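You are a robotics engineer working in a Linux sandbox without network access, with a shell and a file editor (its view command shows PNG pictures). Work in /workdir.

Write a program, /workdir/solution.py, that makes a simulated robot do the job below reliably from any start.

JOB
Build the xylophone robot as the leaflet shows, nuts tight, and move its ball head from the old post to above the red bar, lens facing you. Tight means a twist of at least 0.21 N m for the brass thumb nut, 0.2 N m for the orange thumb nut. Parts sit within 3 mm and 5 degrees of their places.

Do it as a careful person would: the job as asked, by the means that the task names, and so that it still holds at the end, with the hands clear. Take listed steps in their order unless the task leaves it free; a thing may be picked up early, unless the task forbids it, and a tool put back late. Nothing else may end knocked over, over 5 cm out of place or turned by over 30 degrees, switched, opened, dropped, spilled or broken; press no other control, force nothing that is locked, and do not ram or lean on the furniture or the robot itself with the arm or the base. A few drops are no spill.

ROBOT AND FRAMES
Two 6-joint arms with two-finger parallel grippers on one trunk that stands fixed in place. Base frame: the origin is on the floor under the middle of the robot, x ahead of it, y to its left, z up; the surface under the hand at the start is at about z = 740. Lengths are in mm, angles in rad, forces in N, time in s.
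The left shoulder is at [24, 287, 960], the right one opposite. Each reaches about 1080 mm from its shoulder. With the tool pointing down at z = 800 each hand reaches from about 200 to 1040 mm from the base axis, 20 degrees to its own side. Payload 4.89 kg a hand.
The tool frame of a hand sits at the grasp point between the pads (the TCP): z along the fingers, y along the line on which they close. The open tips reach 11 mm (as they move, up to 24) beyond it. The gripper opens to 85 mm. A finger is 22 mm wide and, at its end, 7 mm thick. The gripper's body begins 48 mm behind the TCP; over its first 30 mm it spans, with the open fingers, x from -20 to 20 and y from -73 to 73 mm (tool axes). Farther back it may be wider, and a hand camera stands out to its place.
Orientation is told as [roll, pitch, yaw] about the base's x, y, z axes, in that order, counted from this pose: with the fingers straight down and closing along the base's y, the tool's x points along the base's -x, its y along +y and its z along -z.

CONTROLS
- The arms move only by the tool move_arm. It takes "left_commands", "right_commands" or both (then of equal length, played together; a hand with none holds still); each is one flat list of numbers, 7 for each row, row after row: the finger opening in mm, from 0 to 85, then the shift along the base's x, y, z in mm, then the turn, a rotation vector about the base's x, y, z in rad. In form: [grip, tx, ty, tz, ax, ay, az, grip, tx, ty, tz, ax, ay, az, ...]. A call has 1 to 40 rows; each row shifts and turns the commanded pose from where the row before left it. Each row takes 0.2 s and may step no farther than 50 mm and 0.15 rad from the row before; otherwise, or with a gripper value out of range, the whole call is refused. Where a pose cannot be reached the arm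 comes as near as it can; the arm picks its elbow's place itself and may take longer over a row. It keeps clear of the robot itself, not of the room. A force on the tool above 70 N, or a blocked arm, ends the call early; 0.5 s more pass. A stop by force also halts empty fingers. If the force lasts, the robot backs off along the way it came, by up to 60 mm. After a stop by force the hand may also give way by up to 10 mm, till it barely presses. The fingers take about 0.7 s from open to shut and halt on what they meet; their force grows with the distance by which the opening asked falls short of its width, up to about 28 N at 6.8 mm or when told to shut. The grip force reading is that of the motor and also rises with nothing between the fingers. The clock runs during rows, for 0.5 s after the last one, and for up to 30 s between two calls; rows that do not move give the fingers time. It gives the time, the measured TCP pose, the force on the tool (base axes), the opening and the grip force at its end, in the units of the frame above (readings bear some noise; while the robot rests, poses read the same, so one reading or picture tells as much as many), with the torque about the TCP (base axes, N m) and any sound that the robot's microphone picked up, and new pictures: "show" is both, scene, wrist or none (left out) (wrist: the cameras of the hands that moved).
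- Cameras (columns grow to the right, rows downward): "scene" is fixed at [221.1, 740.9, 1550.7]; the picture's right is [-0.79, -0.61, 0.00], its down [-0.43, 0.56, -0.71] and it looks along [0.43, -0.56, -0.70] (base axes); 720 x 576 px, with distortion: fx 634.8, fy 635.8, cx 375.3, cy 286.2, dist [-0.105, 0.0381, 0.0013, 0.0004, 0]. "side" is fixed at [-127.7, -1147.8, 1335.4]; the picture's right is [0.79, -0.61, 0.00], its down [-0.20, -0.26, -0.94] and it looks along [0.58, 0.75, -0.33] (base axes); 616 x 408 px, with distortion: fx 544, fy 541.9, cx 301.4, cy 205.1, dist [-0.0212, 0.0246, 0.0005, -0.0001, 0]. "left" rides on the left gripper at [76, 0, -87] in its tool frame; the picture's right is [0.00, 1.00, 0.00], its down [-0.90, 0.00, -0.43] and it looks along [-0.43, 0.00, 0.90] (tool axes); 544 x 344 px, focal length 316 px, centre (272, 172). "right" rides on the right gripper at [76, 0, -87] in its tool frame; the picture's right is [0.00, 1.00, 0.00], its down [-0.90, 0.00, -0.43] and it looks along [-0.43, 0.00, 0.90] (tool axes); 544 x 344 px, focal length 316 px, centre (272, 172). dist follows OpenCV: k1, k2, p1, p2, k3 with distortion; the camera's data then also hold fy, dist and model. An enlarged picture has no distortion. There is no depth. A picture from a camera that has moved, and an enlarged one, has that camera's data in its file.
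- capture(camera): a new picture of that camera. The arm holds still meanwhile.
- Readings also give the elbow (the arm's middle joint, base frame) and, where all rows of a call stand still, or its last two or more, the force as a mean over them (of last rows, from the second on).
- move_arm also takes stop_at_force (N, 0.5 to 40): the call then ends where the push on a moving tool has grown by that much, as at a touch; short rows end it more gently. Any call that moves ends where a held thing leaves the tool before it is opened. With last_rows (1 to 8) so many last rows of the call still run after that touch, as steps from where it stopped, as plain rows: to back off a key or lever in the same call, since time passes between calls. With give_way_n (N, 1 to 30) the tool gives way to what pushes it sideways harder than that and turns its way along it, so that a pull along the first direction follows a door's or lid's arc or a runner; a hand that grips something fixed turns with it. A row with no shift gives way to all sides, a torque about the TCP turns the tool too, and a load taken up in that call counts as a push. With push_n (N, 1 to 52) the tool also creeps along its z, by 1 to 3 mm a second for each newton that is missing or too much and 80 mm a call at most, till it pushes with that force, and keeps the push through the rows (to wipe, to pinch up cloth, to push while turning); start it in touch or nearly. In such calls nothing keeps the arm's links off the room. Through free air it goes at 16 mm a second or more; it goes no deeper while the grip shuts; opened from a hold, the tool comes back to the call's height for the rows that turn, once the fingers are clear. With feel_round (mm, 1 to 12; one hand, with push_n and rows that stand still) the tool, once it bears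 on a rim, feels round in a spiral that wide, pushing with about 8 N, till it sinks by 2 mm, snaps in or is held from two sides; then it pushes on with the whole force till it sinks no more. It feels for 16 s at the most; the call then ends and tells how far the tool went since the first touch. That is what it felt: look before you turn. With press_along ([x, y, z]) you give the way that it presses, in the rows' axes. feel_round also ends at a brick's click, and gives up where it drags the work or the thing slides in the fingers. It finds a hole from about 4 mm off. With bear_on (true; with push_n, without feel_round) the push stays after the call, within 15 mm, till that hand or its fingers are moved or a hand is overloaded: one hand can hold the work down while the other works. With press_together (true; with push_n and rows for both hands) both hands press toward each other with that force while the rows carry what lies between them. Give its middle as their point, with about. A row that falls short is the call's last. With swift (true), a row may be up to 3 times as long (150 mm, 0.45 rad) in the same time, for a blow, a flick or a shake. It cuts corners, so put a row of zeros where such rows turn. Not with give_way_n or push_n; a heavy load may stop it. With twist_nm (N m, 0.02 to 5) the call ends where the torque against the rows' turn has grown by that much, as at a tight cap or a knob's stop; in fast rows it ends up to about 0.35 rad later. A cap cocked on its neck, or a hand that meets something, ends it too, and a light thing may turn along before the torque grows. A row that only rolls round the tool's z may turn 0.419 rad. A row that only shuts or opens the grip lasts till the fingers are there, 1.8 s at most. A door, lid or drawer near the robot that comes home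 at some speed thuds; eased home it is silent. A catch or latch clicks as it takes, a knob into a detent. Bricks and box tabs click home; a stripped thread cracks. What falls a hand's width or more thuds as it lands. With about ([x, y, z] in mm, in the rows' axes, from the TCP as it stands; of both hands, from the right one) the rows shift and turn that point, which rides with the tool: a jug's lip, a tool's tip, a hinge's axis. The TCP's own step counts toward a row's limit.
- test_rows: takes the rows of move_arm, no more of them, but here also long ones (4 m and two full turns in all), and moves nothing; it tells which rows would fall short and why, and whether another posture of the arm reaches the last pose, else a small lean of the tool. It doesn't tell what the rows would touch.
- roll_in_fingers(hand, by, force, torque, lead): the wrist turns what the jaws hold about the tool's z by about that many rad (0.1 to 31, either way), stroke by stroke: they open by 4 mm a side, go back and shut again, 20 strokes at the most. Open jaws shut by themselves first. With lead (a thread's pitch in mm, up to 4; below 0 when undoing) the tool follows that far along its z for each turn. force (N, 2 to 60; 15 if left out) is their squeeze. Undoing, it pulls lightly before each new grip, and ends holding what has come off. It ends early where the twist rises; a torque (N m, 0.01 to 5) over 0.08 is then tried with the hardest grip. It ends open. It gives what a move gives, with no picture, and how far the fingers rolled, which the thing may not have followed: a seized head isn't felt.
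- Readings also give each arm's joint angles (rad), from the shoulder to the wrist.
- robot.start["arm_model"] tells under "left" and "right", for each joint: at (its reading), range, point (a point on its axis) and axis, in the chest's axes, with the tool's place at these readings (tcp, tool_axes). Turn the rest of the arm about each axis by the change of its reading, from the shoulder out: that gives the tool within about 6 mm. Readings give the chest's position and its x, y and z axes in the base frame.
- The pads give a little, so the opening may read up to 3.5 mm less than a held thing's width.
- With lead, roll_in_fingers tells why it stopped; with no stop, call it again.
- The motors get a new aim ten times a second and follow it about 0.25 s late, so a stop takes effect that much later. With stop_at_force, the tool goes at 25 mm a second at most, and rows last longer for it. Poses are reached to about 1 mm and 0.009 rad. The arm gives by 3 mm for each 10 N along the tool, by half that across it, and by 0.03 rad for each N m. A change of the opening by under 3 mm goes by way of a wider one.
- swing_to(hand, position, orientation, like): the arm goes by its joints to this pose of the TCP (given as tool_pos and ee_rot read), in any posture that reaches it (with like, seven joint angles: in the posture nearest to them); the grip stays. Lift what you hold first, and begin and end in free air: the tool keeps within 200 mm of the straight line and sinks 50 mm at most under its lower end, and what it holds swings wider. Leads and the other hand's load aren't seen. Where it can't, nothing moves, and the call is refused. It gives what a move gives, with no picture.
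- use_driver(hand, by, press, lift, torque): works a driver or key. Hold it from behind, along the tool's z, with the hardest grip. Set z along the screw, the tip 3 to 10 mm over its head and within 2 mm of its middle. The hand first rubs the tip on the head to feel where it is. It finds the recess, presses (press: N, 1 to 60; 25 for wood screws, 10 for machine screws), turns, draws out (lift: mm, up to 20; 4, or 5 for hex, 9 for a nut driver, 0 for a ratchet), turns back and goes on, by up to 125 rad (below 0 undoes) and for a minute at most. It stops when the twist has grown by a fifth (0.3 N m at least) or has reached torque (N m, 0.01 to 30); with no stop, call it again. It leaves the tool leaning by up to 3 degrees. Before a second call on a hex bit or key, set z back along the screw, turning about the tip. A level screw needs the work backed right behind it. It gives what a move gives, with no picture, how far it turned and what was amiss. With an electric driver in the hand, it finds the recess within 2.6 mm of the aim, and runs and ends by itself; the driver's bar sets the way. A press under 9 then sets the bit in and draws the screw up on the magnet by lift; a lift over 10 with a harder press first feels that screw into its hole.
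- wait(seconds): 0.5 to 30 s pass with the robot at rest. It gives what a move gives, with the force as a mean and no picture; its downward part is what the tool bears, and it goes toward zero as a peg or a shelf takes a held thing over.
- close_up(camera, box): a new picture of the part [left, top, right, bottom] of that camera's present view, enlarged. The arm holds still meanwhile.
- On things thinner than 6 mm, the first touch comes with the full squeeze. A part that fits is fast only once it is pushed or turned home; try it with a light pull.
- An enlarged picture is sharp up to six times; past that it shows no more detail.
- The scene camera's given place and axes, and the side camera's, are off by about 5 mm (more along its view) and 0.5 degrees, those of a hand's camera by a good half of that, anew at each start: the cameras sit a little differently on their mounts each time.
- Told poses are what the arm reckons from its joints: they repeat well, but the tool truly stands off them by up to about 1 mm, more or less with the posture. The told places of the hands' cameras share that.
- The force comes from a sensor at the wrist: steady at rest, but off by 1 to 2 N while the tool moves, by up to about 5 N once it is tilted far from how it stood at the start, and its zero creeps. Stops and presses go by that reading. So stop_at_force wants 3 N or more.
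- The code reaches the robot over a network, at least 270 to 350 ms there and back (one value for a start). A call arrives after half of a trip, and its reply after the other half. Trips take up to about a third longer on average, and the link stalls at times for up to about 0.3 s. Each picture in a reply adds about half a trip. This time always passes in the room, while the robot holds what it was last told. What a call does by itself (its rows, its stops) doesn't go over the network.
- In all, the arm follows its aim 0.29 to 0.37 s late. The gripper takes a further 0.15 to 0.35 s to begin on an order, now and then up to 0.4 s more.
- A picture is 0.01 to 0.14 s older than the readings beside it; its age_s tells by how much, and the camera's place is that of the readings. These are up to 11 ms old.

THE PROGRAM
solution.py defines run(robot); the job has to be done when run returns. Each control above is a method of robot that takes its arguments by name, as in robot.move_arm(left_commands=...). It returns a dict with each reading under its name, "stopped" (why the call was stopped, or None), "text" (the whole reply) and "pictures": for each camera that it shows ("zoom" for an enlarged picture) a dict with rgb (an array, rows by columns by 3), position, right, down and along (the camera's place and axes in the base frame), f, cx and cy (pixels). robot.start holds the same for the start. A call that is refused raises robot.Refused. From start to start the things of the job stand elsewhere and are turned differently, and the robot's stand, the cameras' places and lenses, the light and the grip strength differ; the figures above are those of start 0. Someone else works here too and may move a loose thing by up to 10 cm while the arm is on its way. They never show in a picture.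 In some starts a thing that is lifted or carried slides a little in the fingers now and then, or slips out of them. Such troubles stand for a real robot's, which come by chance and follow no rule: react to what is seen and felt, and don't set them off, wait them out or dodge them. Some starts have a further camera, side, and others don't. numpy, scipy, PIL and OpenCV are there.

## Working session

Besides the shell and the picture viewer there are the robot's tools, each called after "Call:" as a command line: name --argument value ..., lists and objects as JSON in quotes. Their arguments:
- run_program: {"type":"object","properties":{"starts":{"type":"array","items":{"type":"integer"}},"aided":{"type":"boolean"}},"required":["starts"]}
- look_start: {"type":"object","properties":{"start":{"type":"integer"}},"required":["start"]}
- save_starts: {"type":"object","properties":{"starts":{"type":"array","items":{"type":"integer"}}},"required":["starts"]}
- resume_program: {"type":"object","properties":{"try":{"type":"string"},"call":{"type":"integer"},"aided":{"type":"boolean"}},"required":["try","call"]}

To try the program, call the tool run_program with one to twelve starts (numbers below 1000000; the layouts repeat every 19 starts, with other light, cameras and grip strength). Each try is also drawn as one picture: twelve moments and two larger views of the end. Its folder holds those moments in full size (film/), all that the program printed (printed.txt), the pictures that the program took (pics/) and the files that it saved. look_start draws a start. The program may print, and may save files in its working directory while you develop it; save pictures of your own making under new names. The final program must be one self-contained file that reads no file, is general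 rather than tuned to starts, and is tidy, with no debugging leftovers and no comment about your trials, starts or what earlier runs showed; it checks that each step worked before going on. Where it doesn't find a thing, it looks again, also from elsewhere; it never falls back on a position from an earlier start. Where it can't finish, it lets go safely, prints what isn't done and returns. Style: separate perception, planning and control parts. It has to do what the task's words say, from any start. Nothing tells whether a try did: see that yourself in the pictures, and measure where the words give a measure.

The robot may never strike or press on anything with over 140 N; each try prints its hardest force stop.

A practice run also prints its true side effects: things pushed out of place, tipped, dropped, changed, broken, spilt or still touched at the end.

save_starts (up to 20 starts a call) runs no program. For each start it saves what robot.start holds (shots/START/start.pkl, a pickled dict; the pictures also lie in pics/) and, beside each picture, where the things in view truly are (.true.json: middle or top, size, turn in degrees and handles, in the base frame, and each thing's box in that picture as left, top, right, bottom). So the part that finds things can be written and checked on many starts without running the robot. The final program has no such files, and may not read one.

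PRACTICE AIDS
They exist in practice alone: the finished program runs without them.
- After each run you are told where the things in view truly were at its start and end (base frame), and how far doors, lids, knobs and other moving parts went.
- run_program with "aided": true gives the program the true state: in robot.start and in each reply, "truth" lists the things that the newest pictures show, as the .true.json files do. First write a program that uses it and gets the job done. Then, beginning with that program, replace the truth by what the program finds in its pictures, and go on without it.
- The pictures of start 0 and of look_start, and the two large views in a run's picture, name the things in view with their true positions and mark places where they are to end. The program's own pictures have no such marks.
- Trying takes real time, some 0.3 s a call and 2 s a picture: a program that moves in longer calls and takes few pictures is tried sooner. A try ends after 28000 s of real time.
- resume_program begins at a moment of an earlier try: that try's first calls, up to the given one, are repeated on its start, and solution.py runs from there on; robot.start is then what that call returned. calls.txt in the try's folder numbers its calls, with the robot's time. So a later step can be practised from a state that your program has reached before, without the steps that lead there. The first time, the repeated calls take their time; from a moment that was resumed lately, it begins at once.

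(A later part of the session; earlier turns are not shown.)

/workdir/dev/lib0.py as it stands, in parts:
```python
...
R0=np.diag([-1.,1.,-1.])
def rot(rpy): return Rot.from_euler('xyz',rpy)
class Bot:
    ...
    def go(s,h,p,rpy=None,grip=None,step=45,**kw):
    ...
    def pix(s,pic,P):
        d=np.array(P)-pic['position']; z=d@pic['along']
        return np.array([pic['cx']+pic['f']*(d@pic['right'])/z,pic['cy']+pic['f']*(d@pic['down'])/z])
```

Call:
run_program --starts '[0]'

```text
start 0: the program ran to its end; ended at 11 s after 14 calls; force stops 0; side effects: none; picture: runs/004_start0/film.png
truly, at the start (base frame, mm): neck column middle [796.0, -100.0, 767.0], turned 95.0 degrees; lower neck link middle [724.0, -340.0, 758.0], turned -100.0 degrees; upper neck link middle [468.0, -219.0, 758.0], turned 35.0 degrees; head collar middle [854.0, -477.0, 746.0], turned -106.0 degrees; ball head middle [740.0, -221.0, 832.0], turned 180.0 degrees; striker carriage middle [885.0, 444.0, 755.0], turned 137.0 degrees; striker solenoid middle [791.0, 103.0, 760.0], turned 140.0 degrees; striker mallet middle [647.0, 215.0, 757.0], turned -92.0 degrees; striker carriage middle [367.0, 315.0, 755.0], turned 115.0 degrees; striker solenoid middle [760.0, 174.0, 760.0], turned -57.0 degrees; striker mallet middle [649.0, 277.0, 757.0], turned -92.0 degrees; striker carriage middle [678.0, 403.0, 755.0], turned -73.0 degrees; striker solenoid middle [749.0, 269.0, 760.0], turned 153.0 degrees; striker mallet middle [652.0, 339.0, 757.0], turned -92.0 degrees; brass thumb nut middle [627.0, -420.0, 747.0], turned -157.0 degrees; orange thumb nut middle [699.0, -509.0, 747.0], turned -49.0 degrees
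truly, at the end (base frame, mm): neck column middle [796.0, -100.0, 767.0], turned 95.0 degrees; lower neck link middle [724.0, -340.0, 758.0], turned -100.0 degrees; upper neck link middle [468.0, -219.0, 758.0], turned 35.0 degrees; head collar middle [854.0, -477.0, 746.0], turned -106.0 degrees; ball head middle [740.0, -221.0, 832.0], turned 180.0 degrees; striker carriage middle [885.0, 444.0, 755.0], turned 137.0 degrees; striker solenoid middle [791.0, 103.0, 760.0], turned 140.0 degrees; striker mallet middle [647.0, 215.0, 757.0], turned -92.0 degrees; striker carriage middle [367.0, 315.0, 755.0], turned 115.0 degrees; striker solenoid middle [760.0, 174.0, 760.0], turned -57.0 degrees; striker mallet middle [649.0, 277.0, 757.0], turned -92.0 degrees; striker carriage middle [678.0, 403.0, 755.0], turned -73.0 degrees; striker solenoid middle [749.0, 269.0, 760.0], turned 153.0 degrees; striker mallet middle [652.0, 339.0, 757.0], turned -92.0 degrees; brass thumb nut middle [627.0, -420.0, 747.0], turned -157.0 degrees; orange thumb nut middle [699.0, -509.0, 747.0], turned -49.0 degrees
left [ 690.    0. 1010.] [689.2, 0.3, 1010.5] [0.005, -0.644, -0.003] None
left [ 690.    0. 1075.] [689.8, 0.1, 1074.5] [0.001, -0.647, 0.0] None
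```

```bash
cd /workdir; ls runs/004_start0 . ; cat > dev/mont.py <<'E'
import sys,cv2,numpy as np
def mont(files,cols,out,scale=1,rot=False,label=True):
    ims=[cv2.imread(f) if isinstance(f,str) else f for f in files]
    if rot: ims=[i[::-1,::-1].copy() for i in ims]
    if scale!=1: ims=[cv2.resize(i,None,fx=scale,fy=scale,interpolation=cv2.INTER_AREA if scale<1 else cv2.INTER_CUBIC) for i in ims]
    h=max(i.shape[0] for i in ims);w=max(i.shape[1] for i in ims)
    rows=(len(ims)+cols-1)//cols
    M=np.zeros((rows*h,cols*w,3),np.uint8)
    for k,i in enumerate(ims):
        M[k//cols*h:k//cols*h+i.shape[0],k%cols*w:k%cols*w+i.shape[1]]=i
        if label and isinstance(files[k],str): cv2.putText(M,'/'.join(files[k].split('/')[-3:])[-34:],(k%cols*w+3,k//cols*h+12),0,0.4,(0,255,255),1)
    cv2.imwrite(out,M)
if __name__=='__main__':
    a=sys.argv
    mont(a[4:],int(a[1]),'/tmp/v.png',float(a[2]),a[3]=='r')
E
D=$(dirname $(find . -name p00.png | head -1)); echo $D; python3 dev/mont.py 2 1.3 n $D/p0?.png; cp /tmp/v.png /tmp/v0.png;python3 dev/mont.py 2 1.3 n $D/p1?.png; cp /tmp/v.png /tmp/v1.png;python3 dev/mont.py 2 1.3 n $D/p2?.png; cp /tmp/v.png /tmp/v2.png
```

```text
.:
dev
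pics
runs
shots
solution.py
start0

runs/004_start0:
calls.txt
film
film.png
p00.png
p01.png
p02.png
p03.png
p10.png
p11.png
p12.png
p13.png
p20.png
p21.png
p22.png
p23.png
pics
printed.txt
solution.py
./runs/004_start0
```

View /tmp/v0.png

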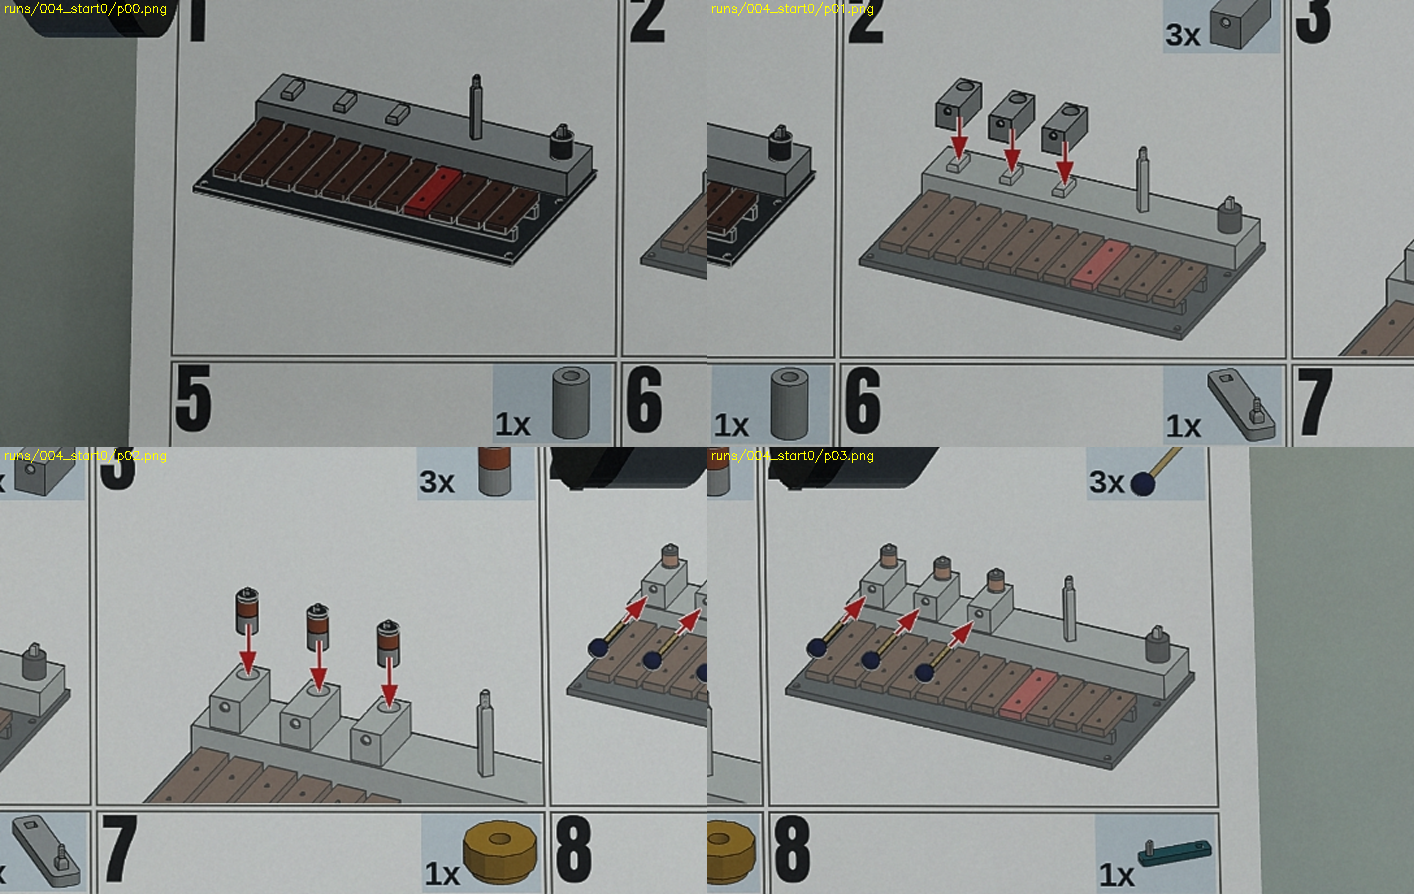

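View /tmp/v1.png

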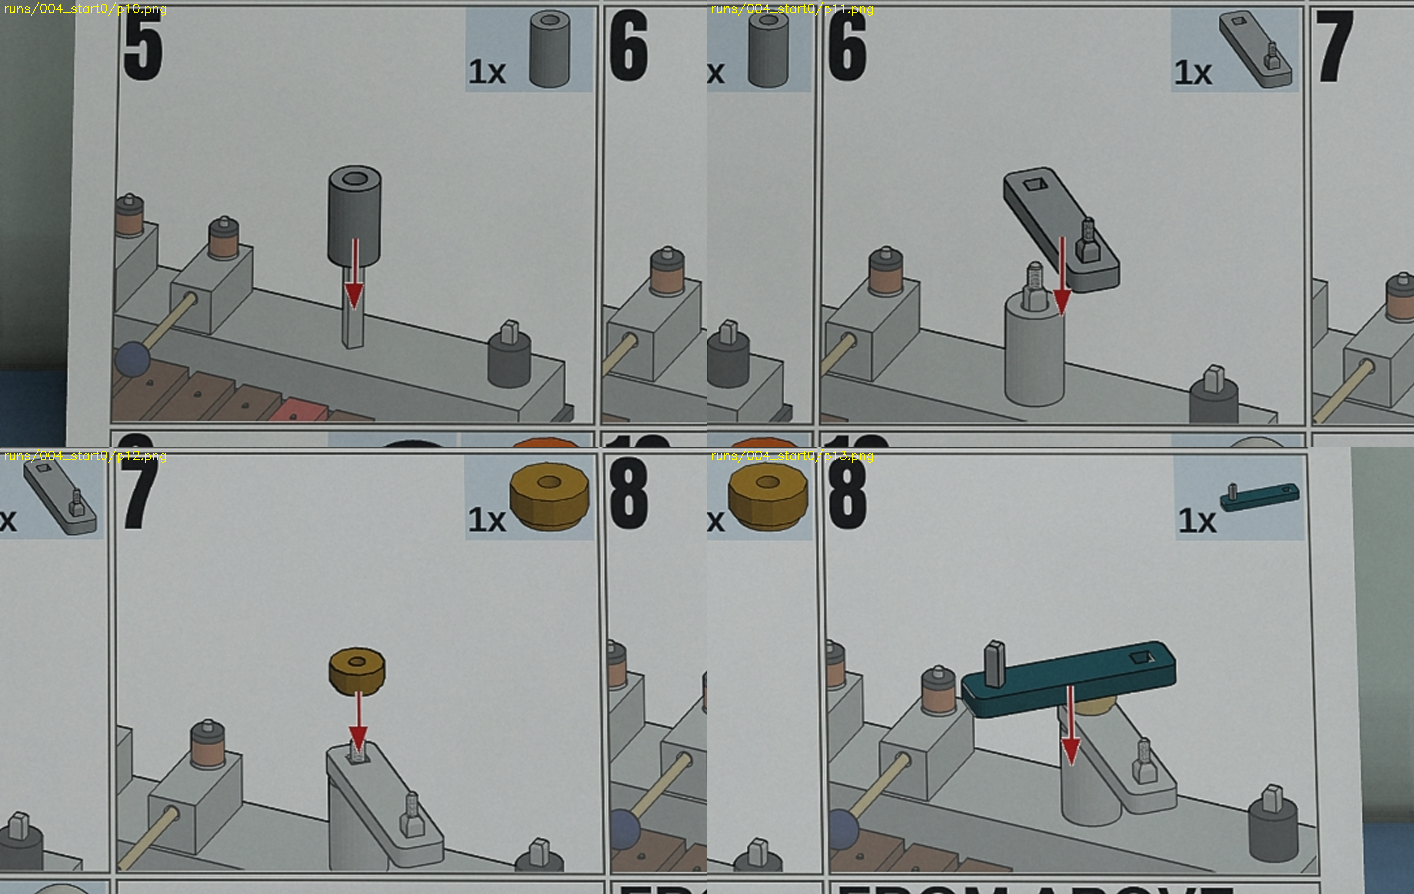

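View /tmp/v2.png

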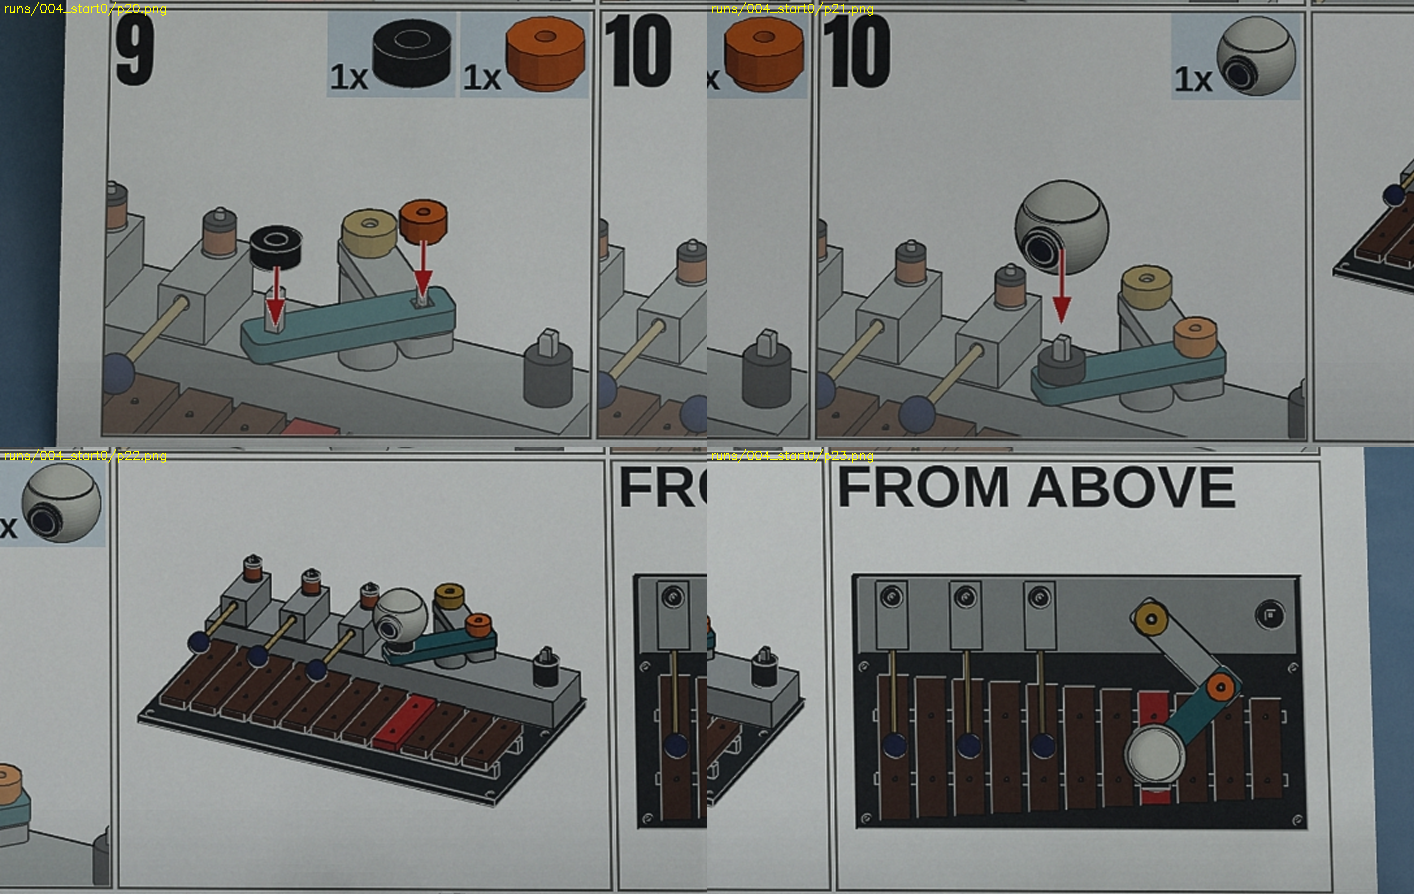

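```bash
cd /workdir; python3 dev/mont.py 3 0.8 n shots/{1,2,3,4,5,6}/pics/000_scene.png; cp /tmp/v.png /tmp/v0.png; python3 dev/mont.py 3 0.8 n shots/{7,8,9,10,11,12}/pics/000_scene.png; cp /tmp/v.png /tmp/v1.png;python3 dev/mont.py 3 0.8 n shots/{13,14,15,16,17,18}/pics/000_scene.png; cp /tmp/v.png /tmp/v2.png
cat > /tmp/a.py <<'E'
import json,glob
for i in range(19):
    T={}
    for f in glob.glob(f'shots/{i}/pics/*.true.json'):
        for t in json.load(open(f))['things']: T[(t['name'],tuple(t['centre']))]=t
    print(i,len(T),'; '.join(f"{k[0].replace('striker ','').replace(' thumb nut','').replace(' neck link','').replace('neck ','').replace('head ','').replace('ball ','')[:4]} {int(k[1][0])},{int(k[1][1])},{int(t['yaw'])}"+(f" t{t['tilt']}" if t['tilt'] not in(0,) and 'mallet' not in k[0] else '') for k,t in sorted(T.items())))
    S={k[0]:(t['size'],t['foot_top_z']) for k,t in T.items()}
    if i==0: S0=S; print(S)
    else: print('    diff',{k:v for k,v in S.items() if v!=S0.get(k)})
E
python3 /tmp/a.py
```

```text
0 16 head 740,-221,180; bras 627,-420,-157; coll 854,-477,-106; lowe 724,-340,-100; colu 796,-100,95; oran 699,-509,-49; carr 367,315,115; carr 678,403,-73; carr 885,444,137; mall 647,215,-92; mall 649,277,-92; mall 652,339,-92; sole 749,269,153; sole 760,174,-57; sole 791,103,140; uppe 468,-219,35
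{'neck column': ([32.0, 32.0, 55.0], [740.0, 795.0]), 'lower neck link': ([115.0, 28.0, 36.0], [740.0, 776.0]), 'upper neck link': ([115.0, 28.0, 37.0], [740.0, 777.0]), 'head collar': ([28.0, 28.0, 12.0], [740.0, 752.0]), 'ball head': ([56.0, 58.0, 52.0], [806.0, 857.0]), 'striker carriage': ([28.0, 61.0, 31.0], [740.0, 771.0]), 'striker solenoid': ([18.0, 18.0, 41.0], [740.0, 781.0]), 'striker mallet': ([22.0, 21.0, 125.0], [744.0, 770.0]), 'brass thumb nut': ([30.0, 30.0, 15.0], [740.0, 755.0]), 'orange thumb nut': ([26.0, 26.0, 15.0], [740.0, 755.0])}
1 16 head 790,-171,180; bras 710,-262,-131; coll 773,-291,120; lowe 967,-272,-139; colu 631,-362,71; oran 632,-309,-69; carr 835,491,102; carr 868,373,-172; carr 977,382,110; mall 656,297,-99; mall 665,358,-99; mall 674,420,-99; sole 498,305,140; sole 543,194,18; sole 793,239,131; uppe 684,-516,-156
    diff {}
2 16 head 740,-71,180; bras 751,-163,48; coll 925,-315,100; lowe 482,127,116; colu 519,-222,153; oran 475,0,-177; carr 452,489,85; carr 744,534,-99; carr 867,565,21; mall 549,373,-109; mall 569,432,-109; mall 589,490,-109; sole 681,488,-55; sole 779,410,50; sole 803,103,82; uppe 728,-388,-159
    diff {}
3 16 head 740,-221,180; bras 578,-530,37; coll 815,-183,88; lowe 399,-143,-57; colu 943,-437,147; oran 846,-336,-77; carr 601,410,136; carr 686,436,-160; carr 872,265,129; mall 576,191,-99; mall 586,252,-99; mall 597,313,-99; sole 724,263,-105; sole 812,-46,-76; sole 839,401,141; uppe 669,-522,-83
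    diff {}
4 16 head 790,-171,180; bras 1001,-371,163; coll 902,-396,-12; lowe 728,-381,0; colu 784,-261,136; oran 497,-245,77; carr 753,385,-174; carr 846,224,-174; carr 855,347,-88; mall 555,357,-78; mall 568,296,-78; mall 580,235,-78; sole 591,433,-129; sole 701,434,40; sole 838,153,87; uppe 759,-324,-175
    diff {}
5 16 head 790,-121,180; bras 855,-158,106; coll 674,-321,-109; lowe 767,-231,-38; colu 844,43,-79; oran 621,-354,164; carr 756,533,-21; carr 909,408,-96; carr 921,318,85; mall 611,301,-97; mall 619,363,-97; mall 626,424,-97; sole 506,58,-30; sole 590,223,-14; sole 763,288,-151; uppe 780,-375,-132
    diff {}
6 16 head 790,-71,180; bras 666,-157,167; coll 946,-381,-169; lowe 867,-192,-175; colu 841,46,29; oran 731,-365,-112; carr 466,207,-70; carr 471,410,95; carr 764,388,-9; mall 656,343,-92; mall 658,405,-92; mall 661,467,-92; sole 460,334,-151; sole 556,274,23; sole 947,447,167; uppe 549,-254,99
    diff {}
7 16 head 740,-171,180; bras 844,-204,84; coll 704,-222,161; lowe 406,-51,168; colu 735,-435,-78; oran 374,-114,145; carr 379,241,-25; carr 486,461,-140; carr 761,358,-67; mall 514,386,-84; mall 520,324,-84; mall 526,262,-84; sole 409,67,-83; sole 751,303,81; sole 799,71,-153; uppe 573,-317,88
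    diff {}
8 16 head 790,-271,180; bras 640,-548,-93; coll 665,-390,-76; lowe 886,-543,-33; colu 582,-221,166; oran 457,-214,114; carr 742,341,4; carr 872,391,17; carr 902,196,81; mall 677,135,-93; mall 680,197,-93; mall 683,259,-93; sole 505,72,-49; sole 594,308,-64; sole 797,386,-23; uppe 715,-449,-176
    diff {}
9 16 head 790,-171,180; bras 848,-392,-33; coll 868,-183,-36; lowe 808,-296,79; colu 627,-405,-9; oran 871,-314,-31; carr 494,143,-129; carr 812,271,9; carr 1014,371,108; mall 637,278,-109; mall 658,336,-109; mall 678,395,-109; sole 775,359,-99; sole 779,396,79; sole 869,46,115; uppe 705,-331,-89
    diff {}
10 16 head 740,-121,180; bras 616,-473,115; coll 697,-375,59; lowe 495,-188,-75; colu 806,-320,-150; oran 633,-222,57; carr 397,475,-41; carr 700,532,-56; carr 790,325,62; mall 597,332,-110; mall 619,390,-110; mall 640,448,-110; sole 509,215,-83; sole 826,381,-18; sole 943,300,-165; uppe 732,-211,-140
    diff {}
11 16 head 740,-221,180; bras 738,-312,109; coll 839,-277,-168; lowe 801,-562,-54; colu 815,-142,77; oran 617,-555,59; carr 584,417,168; carr 784,181,0; carr 791,425,-150; mall 654,217,-91; mall 655,279,-91; mall 656,341,-91; sole 523,286,101; sole 725,397,20; sole 805,94,-178; uppe 709,-423,-48
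    diff {}
12 16 head 740,-221,180; bras 883,-348,-147; coll 629,-414,60; lowe 680,-334,-171; colu 791,-295,150; oran 801,-547,123; carr 584,476,3; carr 716,488,-15; carr 717,261,47; mall 517,337,-88; mall 519,275,-88; mall 521,213,-88; sole 435,55,-13; sole 816,379,58; sole 870,393,-170; uppe 526,-311,-46
    diff {}
13 16 head 740,-121,180; bras 765,-211,45; coll 727,-463,-48; lowe 510,-255,-110; colu 586,-244,-117; oran 884,-215,71; carr 366,213,75; carr 737,442,62; carr 982,433,-153; mall 602,326,-92; mall 604,387,-92; mall 607,449,-92; sole 481,271,151; sole 657,584,29; sole 732,386,-125; uppe 715,-362,-24
    diff {}
14 16 head 740,-121,180; bras 724,-172,4; coll 791,-92,111; lowe 543,-200,5; colu 666,-235,163; oran 449,-26,-129; carr 611,501,-82; carr 750,324,167; carr 796,21,-168; mall 610,419,-79; mall 622,359,-79; mall 633,298,-79; sole 463,294,-104; sole 769,461,107; sole 798,292,26; uppe 862,-363,94
    diff {}
15 16 head 790,-21,180; bras 811,-371,-24; coll 667,-141,64; lowe 459,26,131; colu 672,-250,-29; oran 944,-255,-72; carr 493,261,140; carr 703,613,101; carr 906,564,-119; mall 520,365,-95; mall 525,427,-95; mall 530,489,-95; sole 516,633,-30; sole 682,400,97; sole 829,382,-147; uppe 563,-48,98
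    diff {}
16 16 head 740,-121,180; bras 779,-326,94; coll 578,-354,-136; lowe 721,-219,20; colu 966,-305,17; oran 406,-225,94; carr 430,406,64; carr 607,517,-48; carr 796,392,-119; mall 596,429,-71; mall 616,371,-71; mall 637,312,-71; sole 533,83,-61; sole 710,557,-6; sole 798,107,-38; uppe 524,-129,-101
    diff {}
17 16 head 840,-121,180; bras 949,-386,-83; coll 856,-250,80; lowe 754,-255,111; colu 861,-312,-8; oran 857,-385,-97; carr 752,509,-95; carr 897,298,-102; carr 1040,362,159; mall 576,283,-104; mall 591,344,-104; mall 606,404,-104; sole 775,351,-57; sole 886,180,-83; sole 972,287,66; uppe 977,-252,-12
    diff {}
18 16 head 740,-221,180; bras 598,-372,152; coll 814,-284,-169; lowe 720,-358,56; colu 909,-406,-157; oran 525,-201,-82; carr 655,417,-28; carr 737,185,9; carr 812,283,166; mall 582,313,-78; mall 595,252,-78; mall 609,192,-78; sole 431,307,-159; sole 747,277,148; sole 857,210,-5; uppe 464,-320,123
    diff {}
```

View /tmp/v0.png

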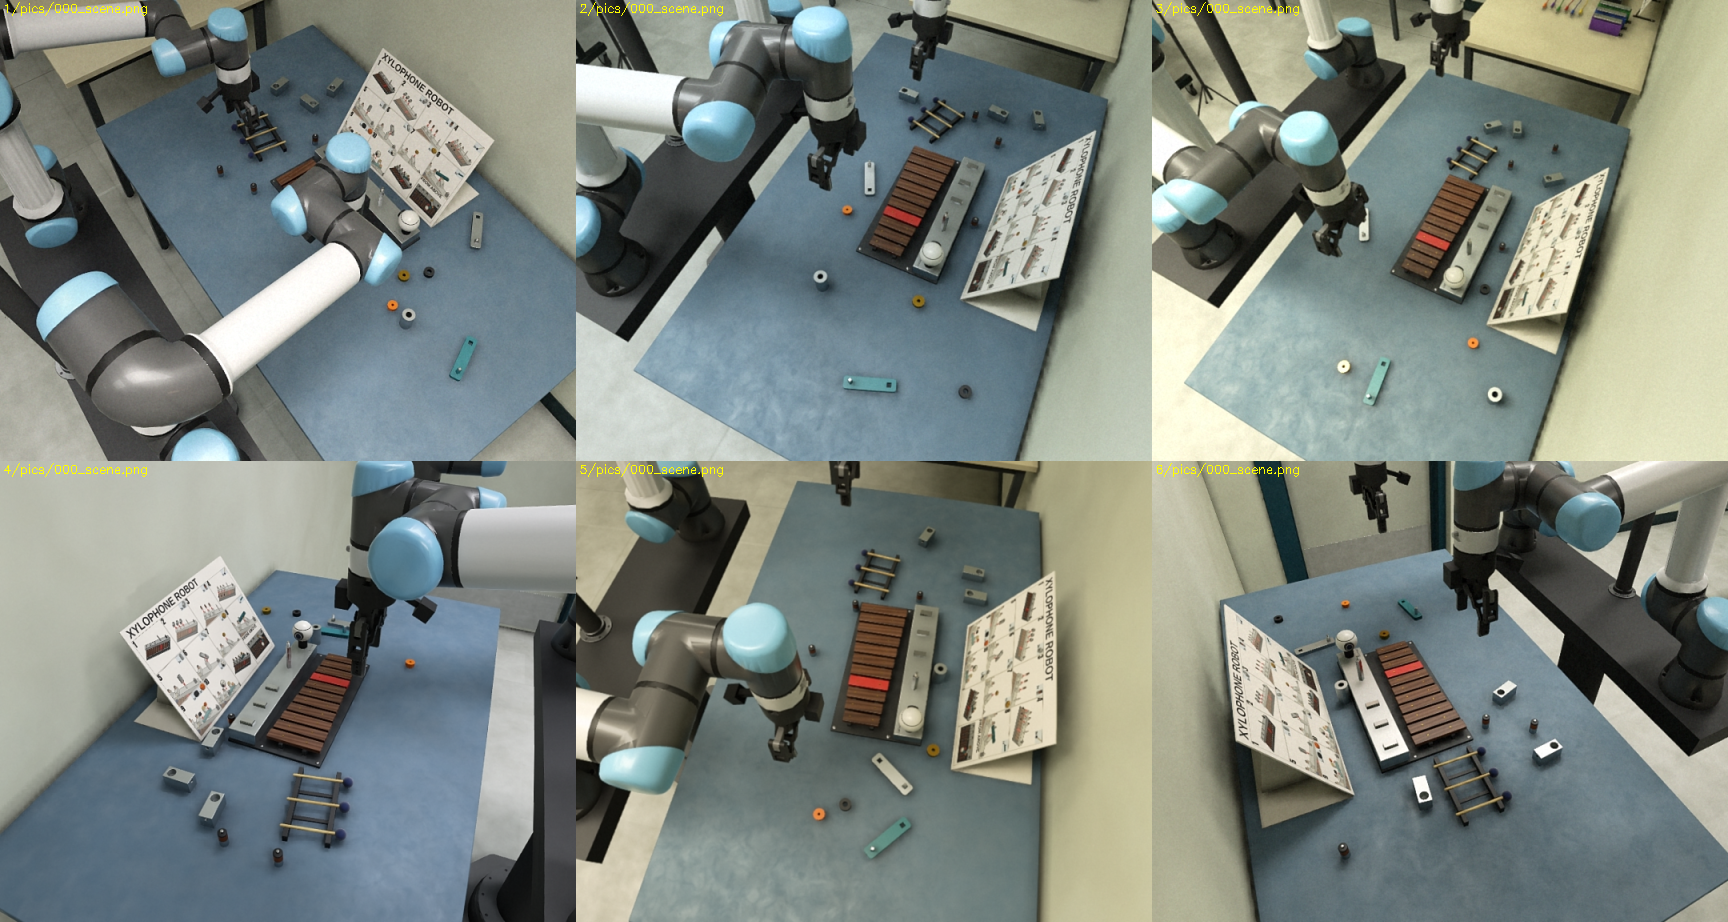

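View /tmp/v1.png

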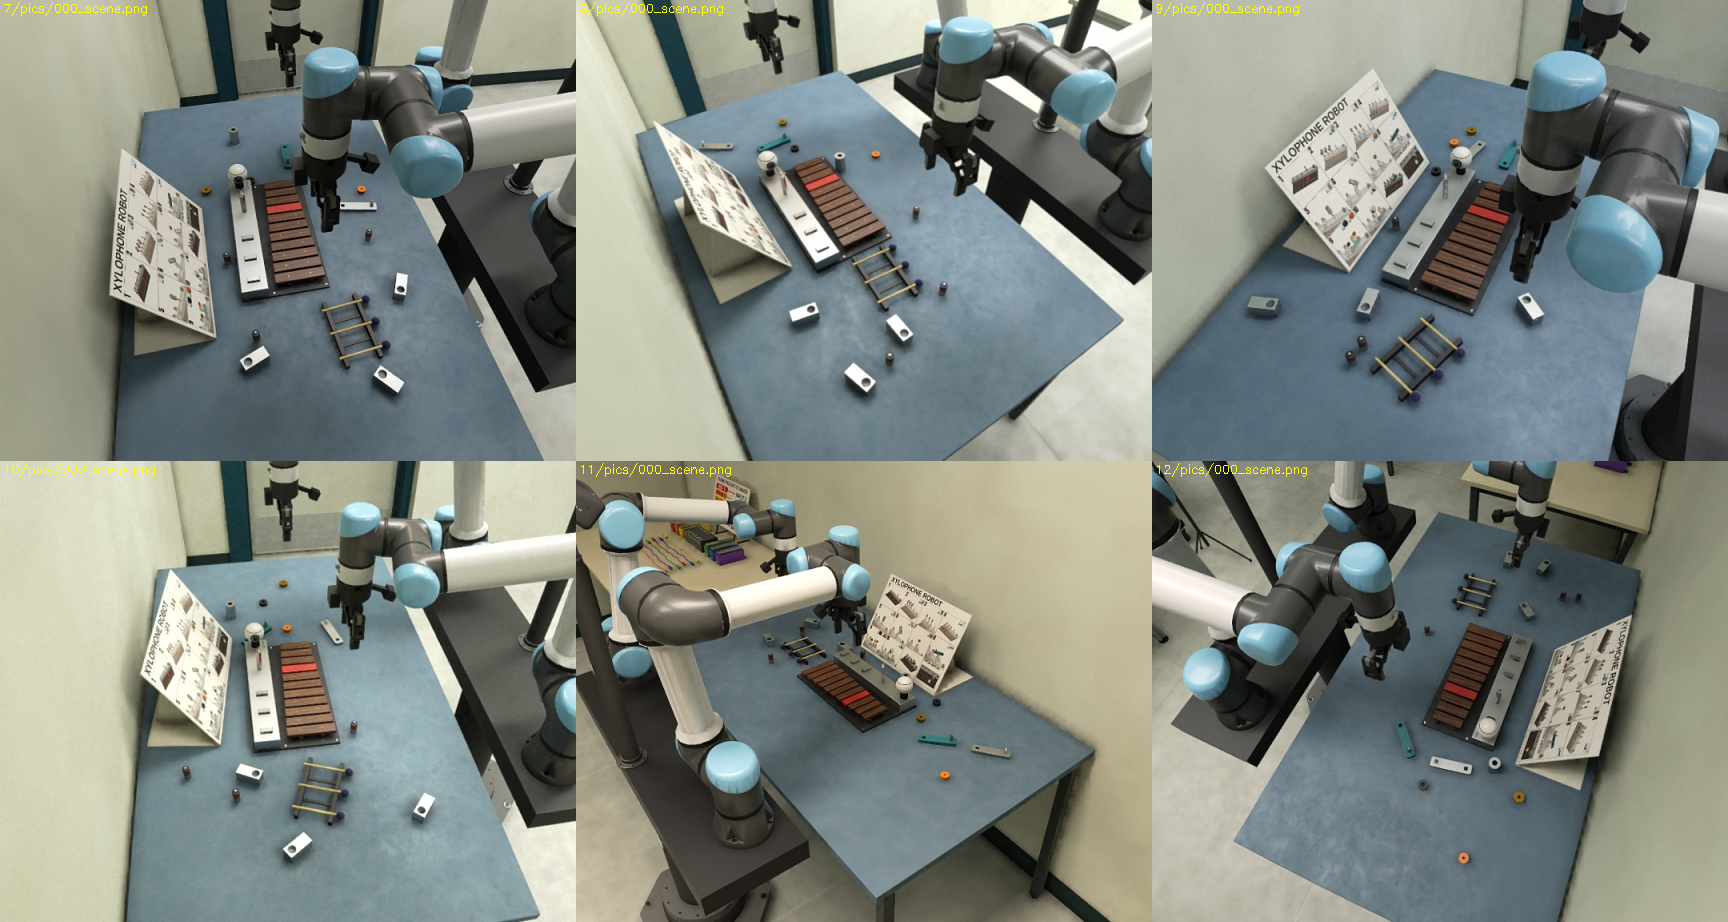

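View /tmp/v2.png

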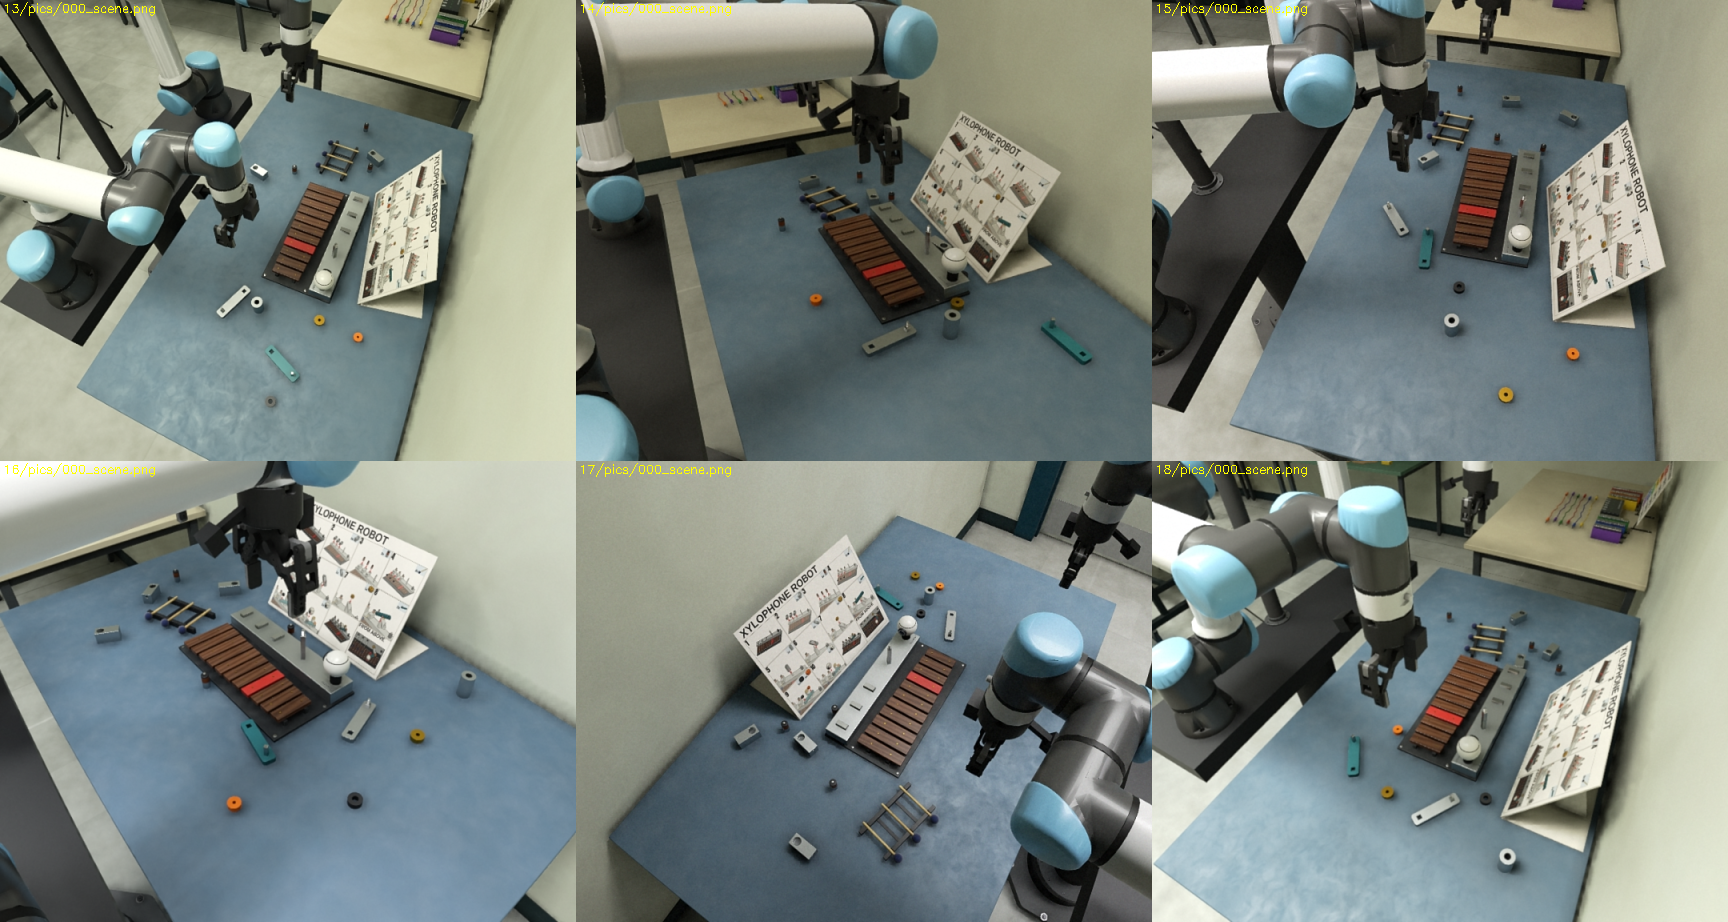

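```bash
cd /workdir; cat >> dev/lib0.py <<'E'
    def shot(s,h,name):
        r=s.r.capture(camera=h); p=r['pictures'][h]; s.save(name,p,h); return p
    def save(s,name,p,h):
        import pickle
        pickle.dump(dict(pic=p,pos=s.last.get(h+'_tool_pos'),rpy=s.last.get(h+'_ee_rot'),w=s.last.get(h+'_gripper_width')),open(name+'.pkl','wb'))
        cv2.imwrite(name+'.png',p['rgb'][:,:,::-1])
    def zoom(s,h,full,P,rad,name):
        c=s.pix(full,P); z=(np.array(P)-full['position'])@full['along']
        H,W=full['rgb'].shape[:2]
        hh=max(rad*full['f']/z,H/12); hw=hh*W/H
        c=np.clip(c,[hw,hh],[W-hw,H-hh])
        r=s.r.close_up(camera=h,box=[float(c[0]-hw),float(c[1]-hh),float(c[0]+hw),float(c[1]+hh)])
        p=r['pictures']['zoom']; s.save(name,p,h); return p
    def aim(s,h,P,dist,rpy,v=120,**kw):
        R=rot(rpy).as_matrix()@R0
        d=np.array([-.43,0,.903])+(v-172)/316*np.array([-.903,0,-.43]); d/=np.linalg.norm(d)
        cam=np.array(P)-dist*(R@d)
        s.go(h,cam-R@np.array([76,0,-87.]),rpy,**kw)
E
cat dev/lib0.py > solution.py; cat >> solution.py <<'E'
def run(robot):
    b=Bot(robot)
    b.go('right',[500,-560,1100],[0,0,0])
    C=[660,-50,770]
    views=[(330,[0,0.25,0]),(330,[0,-0.3,0]),(330,[0,0.0,1.2]),(330,[0,0.0,-1.2]),(330,[0.4,0,0]),(330,[-0.4,0,0]),(400,[0,0,0])]
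    for i,(d,rpy) in enumerate(views):
        b.aim('left',C,d,rpy)
        f=b.shot('left',f'v{i}_full')
        b.zoom('left',f,[650,20,770],85,f'v{i}_a')
        b.zoom('left',f,[650,-150,770],85,f'v{i}_b')
        b.zoom('left',f,[735,20,780],50,f'v{i}_ten')
        b.zoom('left',f,[740,-125,820],50,f'v{i}_post')
        b.zoom('left',f,[740,-221,820],45,f'v{i}_head')
E
```

```text
(no output)
```

Call:
run_program --starts '[0]' --aided true

```text
start 0: the program ran to its end; ended at 45 s after 50 calls; force stops 0; side effects: none; picture: runs/005_start0/film.png
truly, at the start (base frame, mm): neck column middle [796.0, -100.0, 767.0], turned 95.0 degrees; lower neck link middle [724.0, -340.0, 758.0], turned -100.0 degrees; upper neck link middle [468.0, -219.0, 758.0], turned 35.0 degrees; head collar middle [854.0, -477.0, 746.0], turned -106.0 degrees; ball head middle [740.0, -221.0, 832.0], turned 180.0 degrees; striker carriage middle [885.0, 444.0, 755.0], turned 137.0 degrees; striker solenoid middle [791.0, 103.0, 760.0], turned 140.0 degrees; striker mallet middle [647.0, 215.0, 757.0], turned -92.0 degrees; striker carriage middle [367.0, 315.0, 755.0], turned 115.0 degrees; striker solenoid middle [760.0, 174.0, 760.0], turned -57.0 degrees; striker mallet middle [649.0, 277.0, 757.0], turned -92.0 degrees; striker carriage middle [678.0, 403.0, 755.0], turned -73.0 degrees; striker solenoid middle [749.0, 269.0, 760.0], turned 153.0 degrees; striker mallet middle [652.0, 339.0, 757.0], turned -92.0 degrees; brass thumb nut middle [627.0, -420.0, 747.0], turned -157.0 degrees; orange thumb nut middle [699.0, -509.0, 747.0], turned -49.0 degrees
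truly, at the end (base frame, mm): neck column middle [796.0, -100.0, 767.0], turned 95.0 degrees; lower neck link middle [724.0, -340.0, 758.0], turned -100.0 degrees; upper neck link middle [468.0, -219.0, 758.0], turned 35.0 degrees; head collar middle [854.0, -477.0, 746.0], turned -106.0 degrees; ball head middle [740.0, -221.0, 832.0], turned 180.0 degrees; striker carriage middle [885.0, 444.0, 755.0], turned 137.0 degrees; striker solenoid middle [791.0, 103.0, 760.0], turned 140.0 degrees; striker mallet middle [647.0, 215.0, 757.0], turned -92.0 degrees; striker carriage middle [367.0, 315.0, 755.0], turned 115.0 degrees; striker solenoid middle [760.0, 174.0, 760.0], turned -57.0 degrees; striker mallet middle [649.0, 277.0, 757.0], turned -92.0 degrees; striker carriage middle [678.0, 403.0, 755.0], turned -73.0 degrees; striker solenoid middle [749.0, 269.0, 760.0], turned 153.0 degrees; striker mallet middle [652.0, 339.0, 757.0], turned -92.0 degrees; brass thumb nut middle [627.0, -420.0, 747.0], turned -157.0 degrees; orange thumb nut middle [699.0, -509.0, 747.0], turned -49.0 degrees
right [ 500. -560. 1100.] [499.6, -560.2, 1100.0] [0.002, -0.002, 0.0] None
left [701.77799708 -50.         996.74003565] [701.8, -50.6, 997.3] [0.003, 0.25, 0.0] None
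left [577.10264607 -50.         985.13826605] [577.5, -49.8, 985.3] [-0.002, -0.297, -0.002] None
left [ 654.34100017  -64.5558056  1000.02727893] [654.9, -64.6, 1000.8] [0.0, 0.002, 1.199] None
left [ 654.34100017  -35.4441944  1000.02727893] [654.6, -35.3, 1000.1] [-0.004, 0.0, -1.201] None
left [ 644.38283778 -139.57684165  981.86915418] [644.8, -140.6, 983.2] [0.396, -0.002, 0.0] None
left [644.38283778  39.57684165 981.86915418] [644.8, 39.1, 983.0] [-0.401, -0.003, 0.002] None
left [ 624.94889428  -50.         1067.27548961] [624.4, -50.7, 1067.7] [-0.003, 0.0, 0.004] None
```

```bash
cd /workdir; python3 dev/mont.py 3 1 n runs/005_start0/v0_{full,a,b,ten,post,head}.png runs/005_start0/v2_{full,ten,post}.png
```

```text
(no output)
```

View /tmp/v.png

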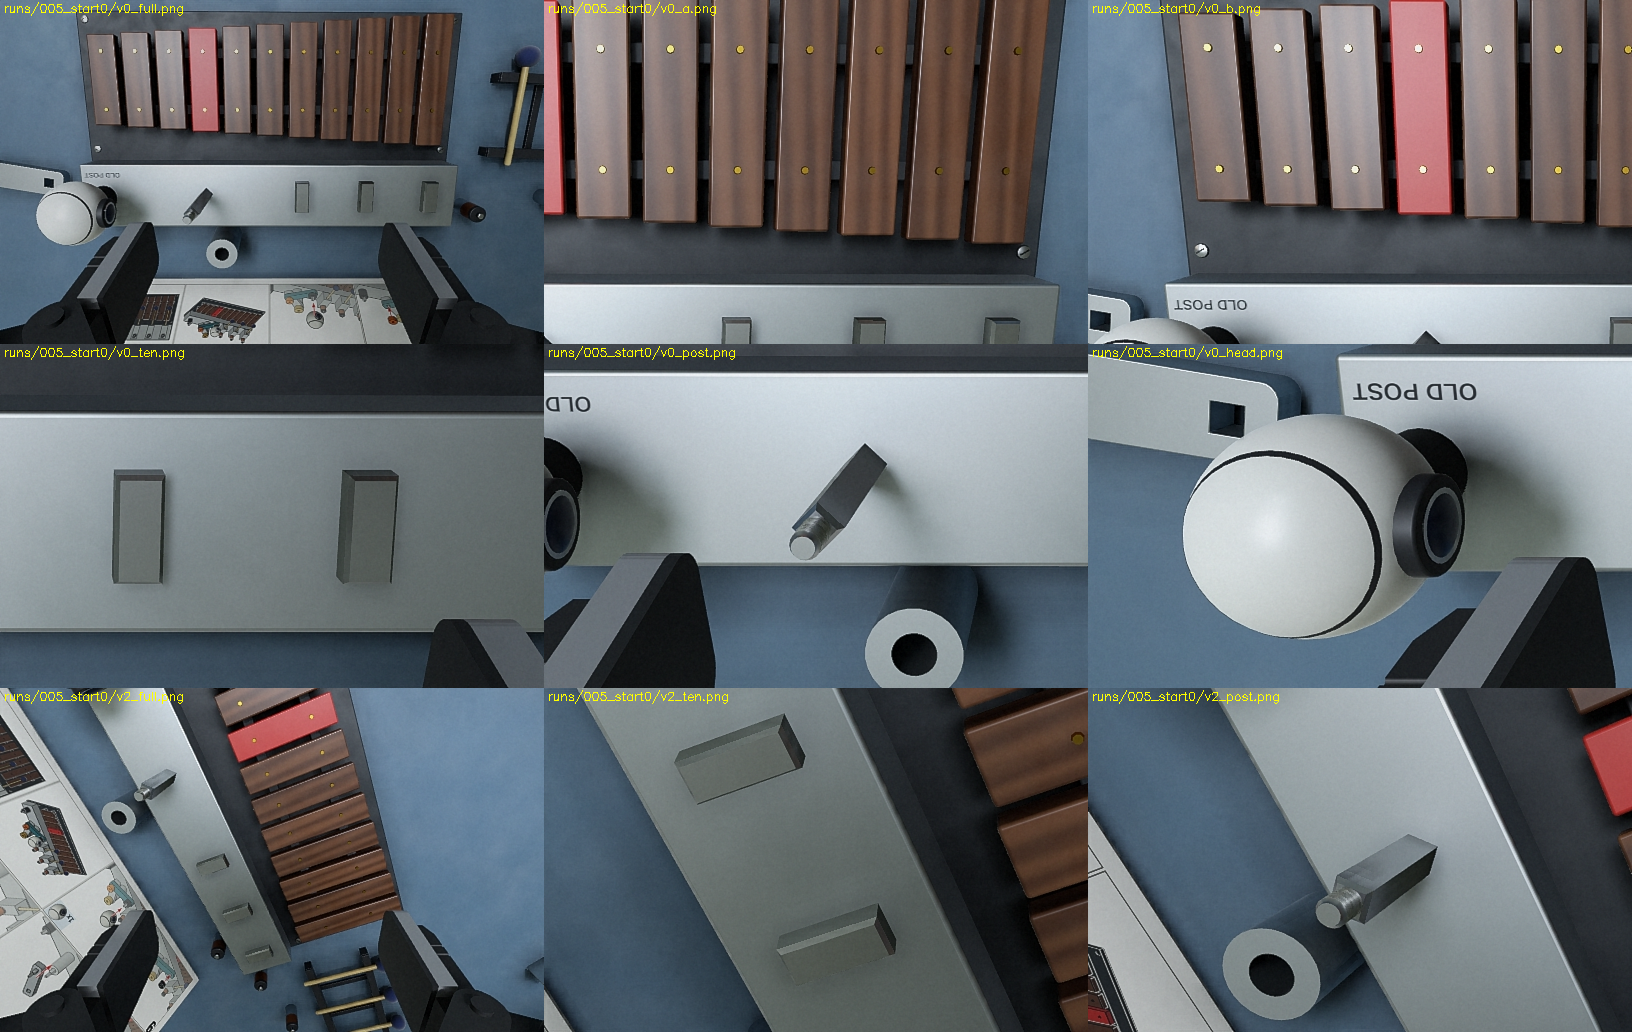

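```bash
cd /workdir; cat dev/lib0.py > solution.py; cat >> solution.py <<'E'
def run(robot):
    b=Bot(robot)
    b.go('right',[500,-560,1100],[0,0,0])
    for nm,C,rad,views in [('car',[678,403,760],40,[[0,0.3,0],[0,-0.6,-1.1],[0,-0.6,2.0],[0,-0.5,0.3]]),('mal',[649,277,755],90,[[0,0.3,0],[0,-0.6,1.5],[0,-0.5,0]]),('sol',[749,269,760],30,[[0,0.3,0],[0,-0.6,0]])]:
        for i,rpy in enumerate(views):
            b.aim('left',C,260,rpy)
            f=b.shot('left',f'{nm}{i}_full')
            b.zoom('left',f,C,rad,f'{nm}{i}_z')
            if nm=='mal':
                b.zoom('left',f,[700,275,755],25,f'{nm}{i}_tip')
                b.zoom('left',f,[597,279,755],25,f'{nm}{i}_ball')
    b.go('left',[500,560,1100],[0,0,0])
    for nm,C,rad,views in [('low',[724,-340,755],55,[[0,0.3,0],[0,-0.6,0],[0,-0.5,1.0]]),('up',[468,-219,755],55,[[0,0.3,0],[0,-0.5,1.5],[0,-0.3,0]]),('br',[627,-420,747],20,[[0,0.3,0],[0,-0.7,0]]),('or',[699,-509,747],20,[[0,0.3,0],[0,-0.7,0]]),('col',[854,-477,746],20,[[0,0.3,0],[0,-0.7,0]])]:
        for i,rpy in enumerate(views):
            b.aim('right',C,260,rpy)
            f=b.shot('right',f'{nm}{i}_full')
            b.zoom('right',f,C,rad,f'{nm}{i}_z')
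            if nm=='low':
                b.zoom('right',f,[717,-380,762],20,f'{nm}{i}_stud')
                b.zoom('right',f,[731,-300,752],20,f'{nm}{i}_hole')
            if nm=='up':
                b.zoom('right',f,[501,-196,762],20,f'{nm}{i}_stud')
                b.zoom('right',f,[435,-242,752],20,f'{nm}{i}_hole')
E
```

```text
(no output)
```

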